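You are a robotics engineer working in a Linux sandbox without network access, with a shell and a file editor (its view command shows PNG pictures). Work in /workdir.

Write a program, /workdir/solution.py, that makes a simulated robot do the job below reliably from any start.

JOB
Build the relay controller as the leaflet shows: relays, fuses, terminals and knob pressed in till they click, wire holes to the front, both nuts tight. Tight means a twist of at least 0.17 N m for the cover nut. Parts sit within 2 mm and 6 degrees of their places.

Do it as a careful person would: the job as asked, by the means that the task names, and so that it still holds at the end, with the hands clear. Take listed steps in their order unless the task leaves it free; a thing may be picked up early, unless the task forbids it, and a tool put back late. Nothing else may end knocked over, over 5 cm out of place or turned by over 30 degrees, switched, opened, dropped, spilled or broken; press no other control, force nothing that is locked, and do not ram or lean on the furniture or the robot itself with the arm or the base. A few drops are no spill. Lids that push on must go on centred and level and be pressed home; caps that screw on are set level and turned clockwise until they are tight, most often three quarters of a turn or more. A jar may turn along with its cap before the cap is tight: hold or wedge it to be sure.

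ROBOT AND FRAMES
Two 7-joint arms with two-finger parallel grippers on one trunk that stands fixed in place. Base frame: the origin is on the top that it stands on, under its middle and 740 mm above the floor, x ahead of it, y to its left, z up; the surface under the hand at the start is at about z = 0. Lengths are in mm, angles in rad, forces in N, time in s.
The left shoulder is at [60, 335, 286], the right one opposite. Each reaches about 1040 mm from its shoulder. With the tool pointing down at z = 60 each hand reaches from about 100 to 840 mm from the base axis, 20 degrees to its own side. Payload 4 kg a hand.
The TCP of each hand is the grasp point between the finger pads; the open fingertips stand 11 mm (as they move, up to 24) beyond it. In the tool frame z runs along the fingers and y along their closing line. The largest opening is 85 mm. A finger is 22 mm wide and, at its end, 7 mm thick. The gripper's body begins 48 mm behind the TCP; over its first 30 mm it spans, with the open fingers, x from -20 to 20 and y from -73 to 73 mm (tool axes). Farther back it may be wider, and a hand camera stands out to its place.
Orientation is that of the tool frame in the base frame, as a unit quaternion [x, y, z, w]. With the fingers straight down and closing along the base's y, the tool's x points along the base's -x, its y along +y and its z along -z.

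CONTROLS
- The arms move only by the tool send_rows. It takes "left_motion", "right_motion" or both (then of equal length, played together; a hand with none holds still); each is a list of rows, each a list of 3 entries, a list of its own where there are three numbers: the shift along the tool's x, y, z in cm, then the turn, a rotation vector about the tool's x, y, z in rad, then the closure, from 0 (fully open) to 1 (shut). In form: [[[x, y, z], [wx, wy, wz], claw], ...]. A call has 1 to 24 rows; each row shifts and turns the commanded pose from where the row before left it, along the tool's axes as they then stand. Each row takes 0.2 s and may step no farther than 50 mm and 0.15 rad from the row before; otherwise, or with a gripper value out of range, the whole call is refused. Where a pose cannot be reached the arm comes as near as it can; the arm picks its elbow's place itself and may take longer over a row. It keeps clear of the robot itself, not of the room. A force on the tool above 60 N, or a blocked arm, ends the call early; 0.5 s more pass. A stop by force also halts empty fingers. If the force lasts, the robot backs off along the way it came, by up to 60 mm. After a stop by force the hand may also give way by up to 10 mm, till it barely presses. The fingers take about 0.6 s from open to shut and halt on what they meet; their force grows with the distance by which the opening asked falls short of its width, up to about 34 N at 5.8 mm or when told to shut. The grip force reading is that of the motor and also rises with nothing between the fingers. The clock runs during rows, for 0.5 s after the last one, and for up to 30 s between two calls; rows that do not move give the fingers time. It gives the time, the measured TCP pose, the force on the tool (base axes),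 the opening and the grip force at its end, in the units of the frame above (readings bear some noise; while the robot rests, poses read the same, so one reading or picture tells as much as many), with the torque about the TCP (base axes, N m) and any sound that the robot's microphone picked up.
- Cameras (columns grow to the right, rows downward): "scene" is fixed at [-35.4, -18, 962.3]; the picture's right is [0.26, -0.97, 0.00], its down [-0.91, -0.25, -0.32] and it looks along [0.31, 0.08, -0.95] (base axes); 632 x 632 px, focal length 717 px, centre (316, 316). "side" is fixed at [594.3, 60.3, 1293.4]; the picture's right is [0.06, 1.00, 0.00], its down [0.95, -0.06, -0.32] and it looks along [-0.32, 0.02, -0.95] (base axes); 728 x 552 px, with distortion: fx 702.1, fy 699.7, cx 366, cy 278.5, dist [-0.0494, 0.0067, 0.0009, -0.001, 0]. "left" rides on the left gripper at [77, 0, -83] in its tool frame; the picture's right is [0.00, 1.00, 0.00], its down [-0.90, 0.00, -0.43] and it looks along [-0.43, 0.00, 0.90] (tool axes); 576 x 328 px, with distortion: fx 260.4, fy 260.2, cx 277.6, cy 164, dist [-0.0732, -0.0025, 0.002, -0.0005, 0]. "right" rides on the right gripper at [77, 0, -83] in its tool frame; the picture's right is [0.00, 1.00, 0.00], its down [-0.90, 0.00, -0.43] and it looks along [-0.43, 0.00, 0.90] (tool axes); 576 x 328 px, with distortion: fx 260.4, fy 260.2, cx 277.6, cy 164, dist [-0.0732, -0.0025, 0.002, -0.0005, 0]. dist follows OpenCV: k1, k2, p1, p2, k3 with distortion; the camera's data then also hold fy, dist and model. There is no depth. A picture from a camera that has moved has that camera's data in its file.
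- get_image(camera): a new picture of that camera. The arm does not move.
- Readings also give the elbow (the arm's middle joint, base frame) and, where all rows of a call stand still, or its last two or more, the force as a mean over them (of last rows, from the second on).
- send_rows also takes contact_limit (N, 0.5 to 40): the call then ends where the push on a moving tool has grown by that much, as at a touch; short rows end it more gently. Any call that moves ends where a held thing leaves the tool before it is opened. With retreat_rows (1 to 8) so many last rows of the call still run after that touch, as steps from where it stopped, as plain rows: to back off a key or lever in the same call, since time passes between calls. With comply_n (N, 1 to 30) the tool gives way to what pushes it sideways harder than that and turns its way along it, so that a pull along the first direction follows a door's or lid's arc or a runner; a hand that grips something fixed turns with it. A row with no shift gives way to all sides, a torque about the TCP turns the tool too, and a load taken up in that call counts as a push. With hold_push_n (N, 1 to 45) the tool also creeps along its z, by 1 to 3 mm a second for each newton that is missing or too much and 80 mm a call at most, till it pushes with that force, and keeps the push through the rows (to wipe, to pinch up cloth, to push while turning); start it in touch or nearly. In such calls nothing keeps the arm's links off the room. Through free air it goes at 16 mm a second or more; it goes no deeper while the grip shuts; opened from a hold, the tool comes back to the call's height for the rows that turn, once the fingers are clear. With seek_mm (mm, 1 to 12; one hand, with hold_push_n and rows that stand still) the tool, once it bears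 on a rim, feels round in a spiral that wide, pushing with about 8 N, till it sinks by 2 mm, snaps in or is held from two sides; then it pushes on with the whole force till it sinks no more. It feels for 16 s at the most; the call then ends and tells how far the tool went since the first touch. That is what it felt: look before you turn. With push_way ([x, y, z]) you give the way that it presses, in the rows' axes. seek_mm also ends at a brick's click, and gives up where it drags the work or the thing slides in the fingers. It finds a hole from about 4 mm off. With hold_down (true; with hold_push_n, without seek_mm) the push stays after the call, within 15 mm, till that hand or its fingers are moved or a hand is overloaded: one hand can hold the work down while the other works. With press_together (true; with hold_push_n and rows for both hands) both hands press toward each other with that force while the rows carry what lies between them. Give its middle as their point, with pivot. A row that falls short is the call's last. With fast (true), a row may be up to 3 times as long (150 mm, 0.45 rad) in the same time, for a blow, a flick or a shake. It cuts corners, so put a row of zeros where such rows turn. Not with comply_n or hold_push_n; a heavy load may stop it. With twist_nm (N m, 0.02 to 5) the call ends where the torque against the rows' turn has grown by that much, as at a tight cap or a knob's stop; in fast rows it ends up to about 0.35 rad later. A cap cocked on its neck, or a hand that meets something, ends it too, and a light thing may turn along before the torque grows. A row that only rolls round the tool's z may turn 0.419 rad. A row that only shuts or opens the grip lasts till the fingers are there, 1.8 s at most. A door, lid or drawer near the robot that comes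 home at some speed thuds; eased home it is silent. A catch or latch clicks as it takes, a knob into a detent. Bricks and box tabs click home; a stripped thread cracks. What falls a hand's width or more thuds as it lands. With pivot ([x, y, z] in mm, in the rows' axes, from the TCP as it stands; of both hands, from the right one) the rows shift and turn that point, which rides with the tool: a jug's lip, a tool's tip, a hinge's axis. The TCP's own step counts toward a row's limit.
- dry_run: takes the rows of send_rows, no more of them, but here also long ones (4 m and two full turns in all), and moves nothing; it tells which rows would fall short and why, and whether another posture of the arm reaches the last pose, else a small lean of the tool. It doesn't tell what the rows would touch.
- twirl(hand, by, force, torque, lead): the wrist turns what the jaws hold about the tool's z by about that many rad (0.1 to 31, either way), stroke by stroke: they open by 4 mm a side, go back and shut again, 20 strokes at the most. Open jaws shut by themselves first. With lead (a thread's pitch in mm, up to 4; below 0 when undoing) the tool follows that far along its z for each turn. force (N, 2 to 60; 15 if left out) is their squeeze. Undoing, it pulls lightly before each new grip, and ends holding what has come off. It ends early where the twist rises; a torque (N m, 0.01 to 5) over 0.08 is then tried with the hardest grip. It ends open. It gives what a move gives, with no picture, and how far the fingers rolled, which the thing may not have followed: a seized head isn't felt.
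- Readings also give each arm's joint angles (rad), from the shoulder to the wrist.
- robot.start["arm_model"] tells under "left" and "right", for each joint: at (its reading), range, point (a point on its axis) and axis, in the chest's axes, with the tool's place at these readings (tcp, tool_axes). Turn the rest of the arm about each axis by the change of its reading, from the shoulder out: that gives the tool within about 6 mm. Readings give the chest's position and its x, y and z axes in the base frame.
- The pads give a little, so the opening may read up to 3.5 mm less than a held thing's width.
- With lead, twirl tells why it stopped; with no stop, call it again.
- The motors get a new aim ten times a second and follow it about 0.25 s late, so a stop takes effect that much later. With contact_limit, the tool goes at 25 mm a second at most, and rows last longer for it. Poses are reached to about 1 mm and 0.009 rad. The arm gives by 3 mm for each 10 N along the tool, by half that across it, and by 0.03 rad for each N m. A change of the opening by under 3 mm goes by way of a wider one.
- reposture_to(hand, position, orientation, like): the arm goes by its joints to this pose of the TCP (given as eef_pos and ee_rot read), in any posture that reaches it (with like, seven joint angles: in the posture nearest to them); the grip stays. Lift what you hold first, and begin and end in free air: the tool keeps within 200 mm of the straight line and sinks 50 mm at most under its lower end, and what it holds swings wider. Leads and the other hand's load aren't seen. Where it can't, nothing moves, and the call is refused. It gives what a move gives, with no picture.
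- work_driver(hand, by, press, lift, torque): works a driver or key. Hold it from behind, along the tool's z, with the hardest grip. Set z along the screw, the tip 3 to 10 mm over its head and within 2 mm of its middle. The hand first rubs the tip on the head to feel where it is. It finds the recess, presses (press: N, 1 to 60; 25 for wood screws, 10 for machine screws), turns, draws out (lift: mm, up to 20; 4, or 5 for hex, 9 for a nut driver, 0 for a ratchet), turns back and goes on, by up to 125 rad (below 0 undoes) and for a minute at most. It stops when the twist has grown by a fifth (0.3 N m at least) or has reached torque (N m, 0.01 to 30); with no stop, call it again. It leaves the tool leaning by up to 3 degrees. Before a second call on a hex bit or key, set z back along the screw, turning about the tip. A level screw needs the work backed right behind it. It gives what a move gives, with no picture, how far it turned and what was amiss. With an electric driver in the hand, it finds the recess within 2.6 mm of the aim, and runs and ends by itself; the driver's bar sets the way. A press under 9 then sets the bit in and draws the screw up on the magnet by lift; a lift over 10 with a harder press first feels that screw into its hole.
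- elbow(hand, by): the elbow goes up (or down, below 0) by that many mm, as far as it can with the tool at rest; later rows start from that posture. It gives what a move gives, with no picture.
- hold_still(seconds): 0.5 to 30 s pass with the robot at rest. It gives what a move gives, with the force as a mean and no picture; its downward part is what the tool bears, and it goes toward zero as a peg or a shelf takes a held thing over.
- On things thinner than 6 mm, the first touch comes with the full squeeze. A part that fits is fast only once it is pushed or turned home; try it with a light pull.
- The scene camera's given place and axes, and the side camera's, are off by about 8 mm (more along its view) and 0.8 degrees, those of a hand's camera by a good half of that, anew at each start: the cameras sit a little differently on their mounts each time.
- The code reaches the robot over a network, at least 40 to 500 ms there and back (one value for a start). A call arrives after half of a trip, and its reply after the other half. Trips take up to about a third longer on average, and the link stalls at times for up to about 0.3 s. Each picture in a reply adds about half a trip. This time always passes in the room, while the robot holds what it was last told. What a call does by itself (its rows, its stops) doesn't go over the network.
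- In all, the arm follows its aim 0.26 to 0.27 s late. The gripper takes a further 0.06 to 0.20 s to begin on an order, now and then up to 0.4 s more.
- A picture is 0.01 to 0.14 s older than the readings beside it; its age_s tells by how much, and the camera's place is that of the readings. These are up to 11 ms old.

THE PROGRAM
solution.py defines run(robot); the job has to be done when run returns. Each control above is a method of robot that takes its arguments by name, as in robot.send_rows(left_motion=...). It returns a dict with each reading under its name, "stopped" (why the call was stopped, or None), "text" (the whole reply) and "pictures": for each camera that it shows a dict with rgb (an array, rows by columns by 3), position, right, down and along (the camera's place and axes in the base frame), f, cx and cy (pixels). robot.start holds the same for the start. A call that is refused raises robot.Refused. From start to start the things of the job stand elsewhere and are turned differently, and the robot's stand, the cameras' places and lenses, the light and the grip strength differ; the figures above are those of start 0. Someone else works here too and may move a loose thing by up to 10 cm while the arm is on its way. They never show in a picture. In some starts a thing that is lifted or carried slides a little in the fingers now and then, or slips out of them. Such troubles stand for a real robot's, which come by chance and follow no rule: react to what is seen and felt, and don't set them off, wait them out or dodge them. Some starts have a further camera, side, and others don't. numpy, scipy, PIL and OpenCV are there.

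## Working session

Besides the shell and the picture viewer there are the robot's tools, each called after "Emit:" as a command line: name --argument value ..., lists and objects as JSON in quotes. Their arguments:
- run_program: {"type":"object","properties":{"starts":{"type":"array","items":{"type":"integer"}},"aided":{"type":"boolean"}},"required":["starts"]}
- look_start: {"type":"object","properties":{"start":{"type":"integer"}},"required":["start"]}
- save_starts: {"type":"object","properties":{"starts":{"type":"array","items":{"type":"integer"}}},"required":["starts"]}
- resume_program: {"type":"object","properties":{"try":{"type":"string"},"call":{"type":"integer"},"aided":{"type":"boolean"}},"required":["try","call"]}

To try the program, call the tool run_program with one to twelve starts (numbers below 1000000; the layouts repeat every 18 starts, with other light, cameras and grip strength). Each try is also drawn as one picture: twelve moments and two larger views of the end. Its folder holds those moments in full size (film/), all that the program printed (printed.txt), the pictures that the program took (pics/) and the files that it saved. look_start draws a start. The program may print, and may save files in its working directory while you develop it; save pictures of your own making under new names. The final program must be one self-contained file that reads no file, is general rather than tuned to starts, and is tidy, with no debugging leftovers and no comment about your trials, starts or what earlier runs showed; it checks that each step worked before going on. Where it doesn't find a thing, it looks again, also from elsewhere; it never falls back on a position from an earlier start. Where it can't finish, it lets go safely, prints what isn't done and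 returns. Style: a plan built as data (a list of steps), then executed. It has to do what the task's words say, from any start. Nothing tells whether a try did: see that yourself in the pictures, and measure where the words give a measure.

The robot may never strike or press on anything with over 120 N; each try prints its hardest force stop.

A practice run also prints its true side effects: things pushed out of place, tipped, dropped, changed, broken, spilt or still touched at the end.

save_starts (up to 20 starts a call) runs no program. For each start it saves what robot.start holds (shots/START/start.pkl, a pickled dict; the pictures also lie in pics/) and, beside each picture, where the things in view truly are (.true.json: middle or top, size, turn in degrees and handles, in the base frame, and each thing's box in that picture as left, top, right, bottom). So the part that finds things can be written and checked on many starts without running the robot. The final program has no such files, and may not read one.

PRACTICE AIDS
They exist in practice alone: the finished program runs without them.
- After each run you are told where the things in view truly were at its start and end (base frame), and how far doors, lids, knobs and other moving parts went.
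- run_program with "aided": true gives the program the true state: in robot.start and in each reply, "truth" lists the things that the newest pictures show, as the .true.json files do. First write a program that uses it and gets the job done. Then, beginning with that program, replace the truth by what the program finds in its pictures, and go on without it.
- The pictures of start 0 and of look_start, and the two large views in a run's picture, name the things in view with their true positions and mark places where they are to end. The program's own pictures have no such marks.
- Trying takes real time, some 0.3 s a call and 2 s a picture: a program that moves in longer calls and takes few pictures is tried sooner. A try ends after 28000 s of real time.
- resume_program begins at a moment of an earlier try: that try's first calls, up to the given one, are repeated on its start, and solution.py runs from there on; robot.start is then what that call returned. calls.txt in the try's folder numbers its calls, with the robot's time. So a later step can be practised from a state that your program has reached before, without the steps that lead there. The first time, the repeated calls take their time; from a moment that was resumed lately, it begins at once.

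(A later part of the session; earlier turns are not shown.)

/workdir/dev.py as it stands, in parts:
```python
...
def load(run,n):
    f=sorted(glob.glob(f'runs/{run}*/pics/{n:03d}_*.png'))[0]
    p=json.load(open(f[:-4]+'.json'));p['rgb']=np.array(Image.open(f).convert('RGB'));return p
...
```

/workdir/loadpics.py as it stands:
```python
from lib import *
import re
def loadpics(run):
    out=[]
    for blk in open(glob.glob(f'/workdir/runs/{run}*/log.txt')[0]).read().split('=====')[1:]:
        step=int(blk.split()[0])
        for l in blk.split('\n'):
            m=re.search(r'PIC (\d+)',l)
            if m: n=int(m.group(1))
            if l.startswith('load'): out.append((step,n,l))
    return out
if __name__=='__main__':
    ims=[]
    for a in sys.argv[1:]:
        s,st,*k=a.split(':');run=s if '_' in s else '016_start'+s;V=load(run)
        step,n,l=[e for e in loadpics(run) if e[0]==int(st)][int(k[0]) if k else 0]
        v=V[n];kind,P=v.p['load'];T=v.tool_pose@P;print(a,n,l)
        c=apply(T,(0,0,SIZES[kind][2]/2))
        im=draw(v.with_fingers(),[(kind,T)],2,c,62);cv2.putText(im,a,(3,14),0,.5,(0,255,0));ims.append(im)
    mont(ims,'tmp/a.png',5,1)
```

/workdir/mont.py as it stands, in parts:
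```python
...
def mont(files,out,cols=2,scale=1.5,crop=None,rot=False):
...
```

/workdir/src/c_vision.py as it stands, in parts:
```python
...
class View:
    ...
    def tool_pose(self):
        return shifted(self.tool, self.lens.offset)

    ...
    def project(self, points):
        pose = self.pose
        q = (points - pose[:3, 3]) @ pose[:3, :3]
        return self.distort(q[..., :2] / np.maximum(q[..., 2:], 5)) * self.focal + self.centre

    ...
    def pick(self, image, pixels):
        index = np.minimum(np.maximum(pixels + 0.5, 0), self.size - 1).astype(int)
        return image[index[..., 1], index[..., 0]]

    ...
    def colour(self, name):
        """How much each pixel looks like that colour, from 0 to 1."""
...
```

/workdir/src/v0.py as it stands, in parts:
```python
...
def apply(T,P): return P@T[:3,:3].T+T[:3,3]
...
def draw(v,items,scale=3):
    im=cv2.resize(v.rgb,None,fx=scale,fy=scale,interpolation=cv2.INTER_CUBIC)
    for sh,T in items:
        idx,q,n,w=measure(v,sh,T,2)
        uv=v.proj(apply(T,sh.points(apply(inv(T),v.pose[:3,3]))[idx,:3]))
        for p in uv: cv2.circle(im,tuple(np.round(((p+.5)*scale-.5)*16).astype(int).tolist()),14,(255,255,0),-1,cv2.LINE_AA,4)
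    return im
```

```bash
cd /workdir && cat > tmp/q.py <<'E'
import sys; sys.path.insert(0,'/workdir')
from loadpics import *
ims=[]
for s,st,k in (('71',4,0),('71',4,2),('59',4,0)):
    run='016_start'+s;V=load(run);step,n,l=[e for e in loadpics(run) if e[0]==st][k];v=V[n];kind,P=v.p['load'];print(n,l)
    ims.append(draw(v,[(kind,v.tool_pose@P)],2))
V=load('016_start59')
for n in (105,106):
    v=V[n];t=[t for t in v.p['things'] if t[0]=='blue fuse'][0];c=apply(t[1],(0,0,12))
    m=copy.copy(v);m.rgb=np.dstack([v.colour('blue')*255]*3)
    ims.append(np.hstack([draw(v,[t],4,c,70),draw(m,[],4,c,70)]));print(v.lens.balance,[v.pick(x,v.project(c)) for x in v.cache['hsv']],[v.pick(x,v.project(c)+40) for x in v.cache['hsv']])
mont(ims,'tmp/a.png',2,0.7)
E
python3 tmp/q.py; sed -n '/===== 4/,/TROUBLE/p' runs/016_start71/log.txt | cut -c1-200 | sed 's/head pan.*\] *//'
```

```text
41 load board [0.38 0.3  0.28 0.27] slide [-0.37  0.01  0.87] across 0.16 along 0.93 turn [ 0.37 -0.22  0.07]
54 load board [0.64 0.29 0.26 0.36] slide [ 0.34  0.22 -0.33] across 0.24 along -0.46 turn [-0.14 -0.08 -0.18]
49 load board [0.36 0.32 0.26 0.33] slide [ 0.04  0.39 -1.27] across 0.83 along -1.04 turn [ 0.53 -0.62 -0.76]
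[1.13 1.06 1.06] [np.float32(219.23802), np.float32(0.7872262), np.float32(0.31919003)] [np.float32(49.90682), np.float32(0.1908411), np.float32(0.2628794)]
[1.13 1.06 1.06] [np.float32(218.8985), np.float32(0.7319325), np.float32(0.6824141)] [np.float32(208.41922), np.float32(0.278652), np.float32(0.48146963)]
===== 4 board (0, 0, 13.6)
carry True right 2.79 (0.0 -9.0 28.2 | yaw -90.0 tilt 0.0) w21 c0.99 at (229.3 223.5 46.1 | yaw 128.0 tilt 0.3) to (330.1 -38.6 57.6 | yaw -90.1 tilt 0.0)
   #140 r t303 n8 (327.9 -21.6 135.7 | yaw -90.2 tilt 0.5) F [ 0.  -0.2 -0.3] w85.3  
   #141 r PIC 38
   #142 r t307 n12 (265.4 222.7 166.7 | yaw -172.0 tilt 0.4) F [-0.2 -0.1  0.8] w85.3  
   #143 r PIC 39
   #144 r t310 n11 (228.5 223.4 126.9 | yaw 127.9 tilt 0.3) F [ 0.5 -0.7  0. ] w85.3  
   #145 r PIC 40
found board 0.66 (234.44 215.98 16.88 | yaw -142.0 tilt 0.1) moved [-0.48 -0.48 -0.95]
carry True right 2.79 (0.0 -9.0 28.2 | yaw -90.0 tilt 0.0) w21 c0.99 at (228.9 223.0 45.1 | yaw 128.0 tilt 0.1) to (330.1 -38.6 57.6 | yaw -90.1 tilt 0.0)
   #146 r t312 n1 (229.5 222.3 126.6 | yaw 127.9 tilt 0.3) F [ 0.3 -0.1 -0.7] w30.9  
   #147 r t316 n6 (229.0 221.5 55.9 | yaw 127.9 tilt 0.3) F [ 0.4 -0.4  0. ] w30.9 cl=8 
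   #148 r t317 n1 (230.0 222.4 58.3 | yaw 127.9 tilt 0.3) F [ 0.  -0.2 -0.1] w30.9  
   #149 r t318 n1 (229.5 223.4 57.9 | yaw 127.9 tilt 0.3) F [ 0.9 -0.3  0.6] w30.9  
   #150 r t319 n4 (230.9 224.3 45.9 | yaw 127.9 tilt 0.3) F [0.3 0.8 0.2] w30.9 cl=6 
   #151 r t320 n1 (229.5 223.6 46.2 | yaw 127.9 tilt 0.3) F [ 0.3 -0.2  0. ] w30.9  
   #152 r t321 n1 (228.9 222.4 44.8 | yaw 127.9 tilt 0.3) F [ 0.  -0.5  1. ] w30.9  
   #153 r t323 n1 (228.8 222.3 45.0 | yaw 127.9 tilt 0.3) F [-0.1 -0.5  0.3] w20.8  
   #154 r t324 n4 (228.5 221.5 69.2 | yaw 127.9 tilt 0.3) F [-0.3 -0.8 -1.6] w20.8  
   #155 r t330 n22 (329.8 -37.7 135.0 | yaw -90.2 tilt 0.3) F [-0.4  0.5 -1.3] w20.6  
   #156 r PIC 41
load board [0.38 0.3  0.28 0.27] slide [-0.37  0.01  0.87] across 0.16 along 0.93 turn [ 0.37 -0.22  0.07]
controller (330.03 -29.71 15.80 | yaw -0.1 tilt 0.0) 0.83
base (330.02 -29.79 15.80 | yaw -0.2 tilt 0.0)
   #157 r t332 n1 (331.0 -37.8 134.6 | yaw -90.2 tilt 0.3) F [-0.1  0.3 -0.5] w20.6  
   #158 r t333 n2 (330.4 -37.1 121.1 | yaw -90.0 tilt 0.2) F [-0.5 -0.5 -0.2] w20.6 cl=5 / stopped in row 2 (right hand): TOUCH
   #159 r t334 n1 (331.6 -38.3 135.6 | yaw -90.2 tilt 0.1) F [-0.1 -0.1 -0.6] w20.6  
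TROUBLE board the board has met something on its way down
```

View /workdir/tmp/a.png

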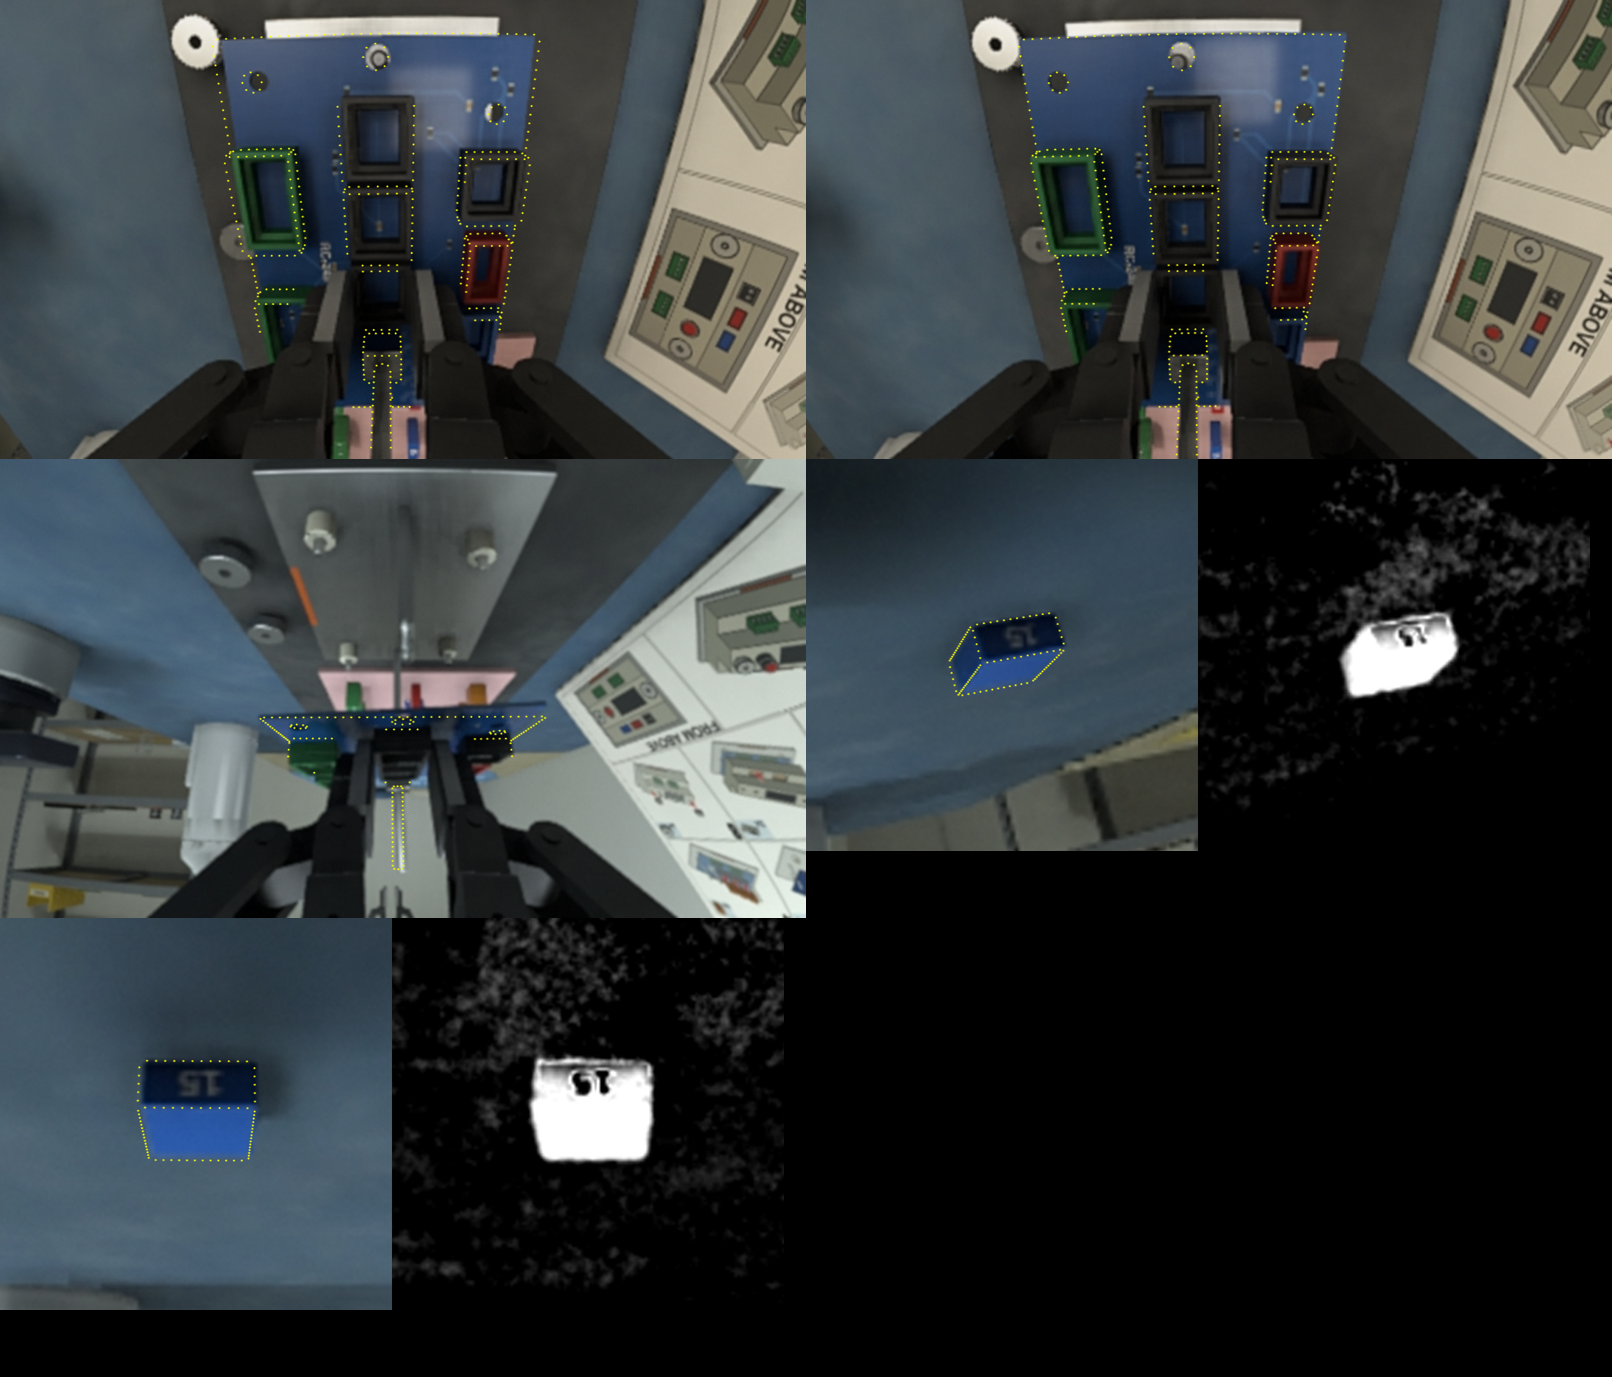

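```bash
cd /workdir && ls && wc -l src/*.py && cat build.sh && cat src/a_geometry.py src/b_models.py
```

```text
__pycache__
build.sh
dev.py
dims2.py
dims3.py
dims4.py
ed.py
explore_base.py
lib.py
loadpics.py
main_dev.py
mont.py
pics
res.sh
runs
shots
show.sh
solution.py
src
start0
summ.py
survey_dims.py
survey_off.py
t.py
t2.py
tmp
truth_tab.py
  105 src/a_geometry.py
  222 src/b_models.py
  283 src/c_vision.py
  307 src/d_scene.py
  236 src/e_hand.py
  132 src/f_grips.py
   18 src/g_plan.py
  372 src/h_job.py
   12 src/i_run.py
  104 src/v0.py
   42 src/x_debug.py
 1833 total
#!/bin/bash
# build.sh [main]  -> solution.py with debug hooks ; build.sh final -> clean
cd /workdir
if [ "$1" = final ]; then cat src/[a-t]_*.py | grep -v '# DBG$' > solution.py
else cat src/[a-t]_*.py src/x_debug.py ${1:-/workdir/main_dev.py} > solution.py; fi
python3 -m py_compile solution.py && wc -l solution.py
import copy
from collections import namedtuple
from contextlib import suppress
from functools import cached_property, lru_cache

import cv2
import numpy as np
from scipy.spatial import ConvexHull, cKDTree
from scipy.spatial.transform import Rotation

# ---------------------------------------------------------------- geometry

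X, Y, Z = np.eye(3)
inv = np.linalg.inv
norm = np.linalg.norm
rad = np.radians


class Trouble(Exception):
    """An attempt at a step has failed; the step may be tried again."""


class Blocked(Trouble):
    """An arm does not get to a pose."""


def unit(v):
    return v / np.sqrt((v * v).sum(-1, keepdims=True) + 1e-18)


def turn(vector):
    return Rotation.from_rotvec(vector).as_matrix()


def turn_vector(R):
    return Rotation.from_matrix(R[:3, :3]).as_rotvec()


def frame(position=(0, 0, 0), R=np.eye(3)):
    T = np.eye(4)
    T[:3, :3] = R
    T[:3, 3] = position
    return T


def level(position, yaw):
    return frame(position, turn(yaw * Z))


def shifted(T, by):
    T = T.copy()
    T[:3, 3] += by
    return T


def apply(T, points):
    return np.asarray(points, float) @ T[:3, :3].T + T[:3, 3]


def yaw_of(T):
    return np.arctan2(T[1, 0] - T[0, 1], T[0, 0] + T[1, 1])


def tilt_of(T):
    return np.arccos(np.clip(T[2, 2], -1, 1))


def gap(A, B):
    """Distance and angle between two poses."""
    return norm(A[:3, 3] - B[:3, 3]), norm(turn_vector(A[:3, :3].T @ B[:3, :3]))


def swing(a, b):
    """The least rotation that takes direction a to direction b."""
    axis = np.cross(a, b)
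    return turn(unit(axis) * np.arctan2(norm(axis), a @ b))


def downward(yaw, lean=0.0):
    """Tool pointing down; at yaw 0 its camera is on the robot's side. Lean lifts the camera."""
    return turn(yaw * Z) @ turn((np.pi + lean) * Y)


def between(A, B, pace, extra=0.0):
    """Poses from A to B, a row apart. The tool turns about the vertical the short way plus extra."""
    spin = yaw_of(B[:3, :3] @ A[:3, :3].T) + extra
    rest = turn_vector(turn(-spin * Z) @ B[:3, :3] @ A[:3, :3].T)
    way = B[:3, 3] - A[:3, 3]
    n = int(np.ceil(max(norm(way) / pace, (abs(spin) + norm(rest)) / 0.145, 1)))
    return [frame(A[:3, 3] + k * way, turn(k * spin * Z) @ turn(k * rest) @ A[:3, :3]) for k in np.arange(1, n + 1) / n]


def skin(solids, step):
    """Points about a step apart all over the surface of convex solids."""
    points = []
    for solid in solids:
        for triangle in solid[ConvexHull(solid).simplices]:
            first = norm(np.roll(triangle, 1, 0) - np.roll(triangle, -1, 0), axis=1).argmin()
            a, b, c = np.roll(triangle, -first, 0)
            u, v = np.meshgrid(*(np.linspace(0, 1, int(length / step) + 2)
                                 for length in (max(norm(b - a), norm(c - a)), norm(c - b))))
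            points.append(a + np.outer(u, b - a) + np.outer(u * v, c - b))
    points = np.vstack(points)
    thinned = points[np.unique(np.round(points / step).astype(int), axis=0, return_index=True)[1]]
    return np.vstack([thinned, *solids])

# ---------------------------------------------------------------- models of the parts
# A part's frame: origin under the middle of its body, x to the controller's back, z up.


class Shape:
    """The edges that a thing shows in pictures, and the boxes and upright rods that it fills."""

    def __init__(self, step=1.5):
        self.step = step
        self.edges = np.zeros((0, 13))  # point, direction, normals of both faces, drawn on one face
        self.boxes, self.rods = [], []

    def line(self, a, b, face, other, drawn=False):
        a, b = np.array(a, float), np.array(b, float)
        length = norm(b - a)
        n = max(1, int((length - 1) / self.step))
        shares = (0.5 + (np.arange(n) + 0.5) / n * (length - 1)) / length
        rows = [[*(a + k * (b - a)), *unit(b - a), *face, *other, drawn] for k in shares]
        self.edges = np.vstack([self.edges, rows])
        return self

    def patch(self, middle, u, v):
        """A rectangle on a face, given by its two half sides; u x v points out of the face."""
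        middle = np.array(middle, float)
        for a, b in ((u, v), (-u, v), (v, u), (-v, u)):
            self.line(middle + a - b, middle + a + b, unit(np.cross(u, v)), unit(a), True)
        return self

    def ring(self, x, y, radius, z, face=Z, drawn=True):
        n = int(np.clip(2 * np.pi * radius / self.step, 8, 36))
        outs = [np.array([np.cos(a), np.sin(a), 0]) for a in np.arange(n) * 2 * np.pi / n]
        rows = [[*(radius * o + (x, y, z)), *np.cross(Z, o), *face, *o, drawn] for o in outs]
        self.edges = np.vstack([self.edges, rows])
        return self

    def box(self, x, y, dx, dy, low, high, foot=True):
        self.boxes.append([[x - dx / 2, y - dy / 2, low], [x + dx / 2, y + dy / 2, high]])
        half_x, half_y = dx / 2 * X, dy / 2 * Y
        for a, b in ((half_x, half_y), (half_y, -half_x), (-half_x, -half_y), (-half_y, half_x)):
            m = a + (x, y, 0)
            self.line(m - b + high * Z, m + b + high * Z, Z, unit(a))
            if foot:
                self.line(m - b + low * Z, m + b + low * Z, -Z, unit(a))
            if foot and high - low > 5:
                self.line(m + b + low * Z, m + b + high * Z, unit(a), unit(b))
        return self

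    def rod(self, x, y, radius, low, high):
        self.rods.append([x, y, radius, low, high])
        return self.ring(x, y, radius, high, Z, False).ring(x, y, radius, low, -Z, False)

    def blades(self, places):
        for x, y in places:
            for face in (X, -X):
                for side in (Y, -Y):
                    self.line(side + (x, y, -4), side + (x, y, 0), face, side, True)
        return self

    def joined(self, other, at, edges=True):
        """This shape with another one standing at a place in it."""
        both = Shape(self.step)
        moved = other.edges + np.r_[at, np.zeros(10)]
        both.edges = np.vstack([self.edges, moved]) if edges else self.edges
        both.boxes = self.boxes + [np.add(box, at) for box in other.boxes]
        both.rods = self.rods + [np.add(rod, [at[0], at[1], 0, at[2], at[2]]) for rod in other.rods]
        return both

    def hulls(self):
        """The corner points of each solid."""
        around = np.arange(12) * np.pi / 6
        return [corners(*box) for box in self.boxes] + [
            np.array([(x + r * np.cos(a), y + r * np.sin(a), z) for a in around for z in (low, high)])
            for x, y, r, low, high in self.rods]

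    def hides(self, eye, points):
        ways = unit(eye - points)
        ways[abs(ways) < 1e-9] = 1e-9
        hidden = np.zeros(len(points), bool)
        for low, high in self.boxes:
            a, b = (np.add(low, 0.05) - points) / ways, (np.add(high, -0.05) - points) / ways
            hidden |= np.maximum(a, b).min(1) > np.maximum(np.minimum(a, b).max(1), 0) + 0.1
        flat = (ways[:, :2] ** 2).sum(1)
        for x, y, r, low, high in self.rods:
            off = points[:, :2] - (x, y)
            mid = -(off * ways[:, :2]).sum(1) / flat
            half = np.sqrt(np.maximum(mid ** 2 - ((off ** 2).sum(1) - (r - 0.05) ** 2) / flat, 0))
            a, b = (low + 0.05 - points[:, 2]) / ways[:, 2], (high - 0.05 - points[:, 2]) / ways[:, 2]
            enter = np.maximum(np.maximum(mid - half, np.minimum(a, b)), 0)
            hidden |= np.minimum(mid + half, np.maximum(a, b)) > enter + 0.1
        return hidden

    def seen_from(self, eye):
        """Visible edge points, their directions and, on the outline, the outward direction."""
        rows = [self.edges]
        for x, y, r, low, high in self.rods:
            towards = np.arctan2(eye[1] - y, eye[0] - x)
            angle = np.arccos(r / max(np.hypot(eye[0] - x, eye[1] - y), r))
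            heights = np.arange(low + 1, high - 0.5, self.step)
            for c, s in ((np.cos(a), np.sin(a)) for a in (towards + angle, towards - angle)):
                row = [x + r * c, y + r * s, 0, 0, 0, 1, np.cos(towards), np.sin(towards), 0, c, s, 0, 2]
                rows.append(row + np.outer(heights, np.arange(13) == 2))
        rows = np.vstack(rows)
        sight = unit(eye - rows[:, :3])
        a, b, drawn = (sight * rows[:, 6:9]).sum(1), (sight * rows[:, 9:12]).sum(1), rows[:, 12]
        near, far = np.maximum(a, b), np.minimum(a, b)
        shown = np.where(drawn > 0, a > 0.15, (near > 0.15) & ((far < 0) | (far > 0.2)))
        shown &= ~self.hides(eye, rows[:, :3])
        outline = (drawn == 2) | ((drawn == 0) & (far < 0))
        across = np.cross(rows[:, 3:6], sight)
        side = np.sign((across * (rows[:, 9:12] + (drawn == 0)[:, None] * rows[:, 6:9])).sum(1))
        return rows[shown, :3], rows[shown, 3:6], (across * (side * outline)[:, None])[shown]


def corners(low, high):
    return np.array([(x, y, z) for x in (low[0], high[0]) for y in (low[1], high[1]) for z in (low[2], high[2])])


PINS = [(36, 52), (36, -52), (-36, 62), (-36, -62)]
STUDS = [(0, 68), (0, -68)]
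SHAFT = (0, -38)
PIN_TOP, STUD_TOP, SHAFT_TOP, SOCKET_TOP = 19.0, 69.0, 57.0, 9.0
SOCKETS = {"relay": [(0, -9), (0, 18), (0, 45)], "blue fuse": [(36, -30)], "red fuse": [(36, 0)],
           "green terminal": [(-35, -26), (-35, 26)], "supply terminal": [(35, 30)]}
SIZES = {"spacer": (12, 12, 12), "nut": (24, 24, 14), "knob": (20.8, 20.8, 16.3), "relay": (16, 20, 29),
         "blue fuse": (9, 20, 25), "red fuse": (9, 20, 25), "green terminal": (14, 28, 26),
         "supply terminal": (14, 16.5, 26), "board": (92, 148, 9), "cover": (104, 160, 58)}
WIRE_HOLES = {"green terminal": (-9.75, -3.25, 3.25, 9.75), "supply terminal": (-3.6, 3.6)}
ROUND = ("spacer", "nut", "knob")


def plate_shape():
    shape = Shape(2.5).box(0, 0, 116, 174, -8, 0, foot=False)
    shape.line((-54, -30, 0), (-54, 30, 0), Z, X, True)
    for x, y in PINS:
        shape.rod(x, y, 2.4, 0, PIN_TOP)
    for x, y in STUDS:
        shape.rod(x, y, 2.9, 0, STUD_TOP)
    return shape


def board_shape():
    """The board's origin is on its upper face."""
    shape = Shape(2.5).box(0, 0, 92, 148, -1.6, 0, foot=False)
    for places, radius in ((PINS, 2.85), (STUDS, 3.5)):
        for x, y in places:
            shape.ring(x, y, radius, 0)
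    for kind, places in SOCKETS.items():
        dx, dy, _ = SIZES[kind]
        for x, y in places:
            shape.box(x, y, dx + 4.7, dy + 4.7, 0, SOCKET_TOP)
    return shape.box(*SHAFT, 14, 14, 0, 12).rod(*SHAFT, 3, 12, SHAFT_TOP)


def cover_shape():
    shape = Shape(3.0).box(0, 0, 104, 160, 0, 28.5).box(0, 0, 45, 160, 28.5, 58)
    shape.patch((0, 16, 58), 15 * X, 33 * Y).ring(*SHAFT, 4, 58)
    for x, y in STUDS:
        shape.ring(x, y, 3.5, 58)
    for kind, places in SOCKETS.items():
        dx, dy, _ = SIZES[kind]
        for x, y in places if kind != "relay" else ():
            shape.patch((x, y, 28.5), (dx / 2 + 1.5) * X, (dy / 2 + 1.5) * Y)
    return shape


def small_shape(kind):
    dx, dy, dz = SIZES[kind]
    if kind in ROUND:
        shape = Shape().rod(0, 0, dx / 2, 0, dz).ring(0, 0, 7.2 if kind == "knob" else 3, dz)
        return shape.ring(0, 0, 3, 0, -Z)
    shape = Shape().box(0, 0, dx, dy, 0, dz)
    for y in WIRE_HOLES.get(kind, ()):
        shape.patch((-dx / 2, y, 19), 2.4 * Z, 1.9 * Y).ring(1.5, y, 2.1, dz)
    rows = {"relay": (-5, 0, 5), "green terminal": (-7.7, -2.6, 2.6, 7.7), "supply terminal": (-2.6, 2.6)}
    return shape.blades([(x, y) for x in ((-3, 3) if kind == "relay" else (0,)) for y in rows.get(kind, (-5, 5))])


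SHAPES = {kind: small_shape(kind) for kind in SIZES if kind not in ("board", "cover")}
SHAPES.update(plate=plate_shape(), board=board_shape(), cover=cover_shape())


@lru_cache(None)
def assembly(fitted, shown=None):
    """The plate with the fitted parts, given as (kind, place); only the shown kinds keep their edges."""
    shape = Shape()
    for kind, place in (("plate", (0, 0, 0)),) + fitted:
        shape = shape.joined(SHAPES[kind], place, shown is None or kind in shown)
    return shape


def fingertip(opening):
    """How far the fingertips stand beyond the TCP."""
    return np.sqrt(57.15 ** 2 - (opening / 2 - 5) ** 2) - 33.15


def gripper_solids(opening):
    """The corner points of the convex pieces of a gripper and its wrist, in the tool frame."""
    tip, inner = fingertip(opening), opening / 2
    outlines = [(11, [(inner, tip), (inner + 7.3, tip), (inner + 7.3, tip - 38), (inner, tip - 38)]),
                (11, [(inner + 7, tip - 6.5), (inner + 12.5, tip - 6.5), (inner + 12.5, tip - 40), (inner + 7, tip - 40)]),
                (14, [(inner + 1, tip - 38), (inner + 13, tip - 39), (inner + 30, tip - 44), (inner + 31, tip - 55)]),
                (19, [(inner + 1, tip - 42), (inner + 14, tip - 42), (20, -80), (7, -80)]),
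                (19, [(inner + 20, tip - 47), (inner + 31, tip - 47), (68, -68), (68, -92), (50, -88)])]
    solids = [np.array([(x, s * y, z) for x in (-half, half) for y, z in outline])
              for half, outline in outlines for s in (1, -1)]
    return solids + [corners((-20, -36, -80), (20, 36, -48)), corners((-40, -42, -150), (40, 42, -80)),
                     corners((-58, -20, -125), (-38, 20, -78)), corners((38, -17, -120), (98, 17, -80)),
                     corners((-48, -48, -360), (48, 48, -150))]


@lru_cache(None)
def gripper_skin(opening):
    """Surface points of the fingers, and of the rest of the gripper."""
    solids = gripper_solids(opening)
    return skin(solids[:10], 3), np.vstack([skin(solids[10:-1], 8), skin(solids[-1:], 20)])


@lru_cache(None)
def shape_skin(shape, step):
    return skin(shape.hulls(), step)
```

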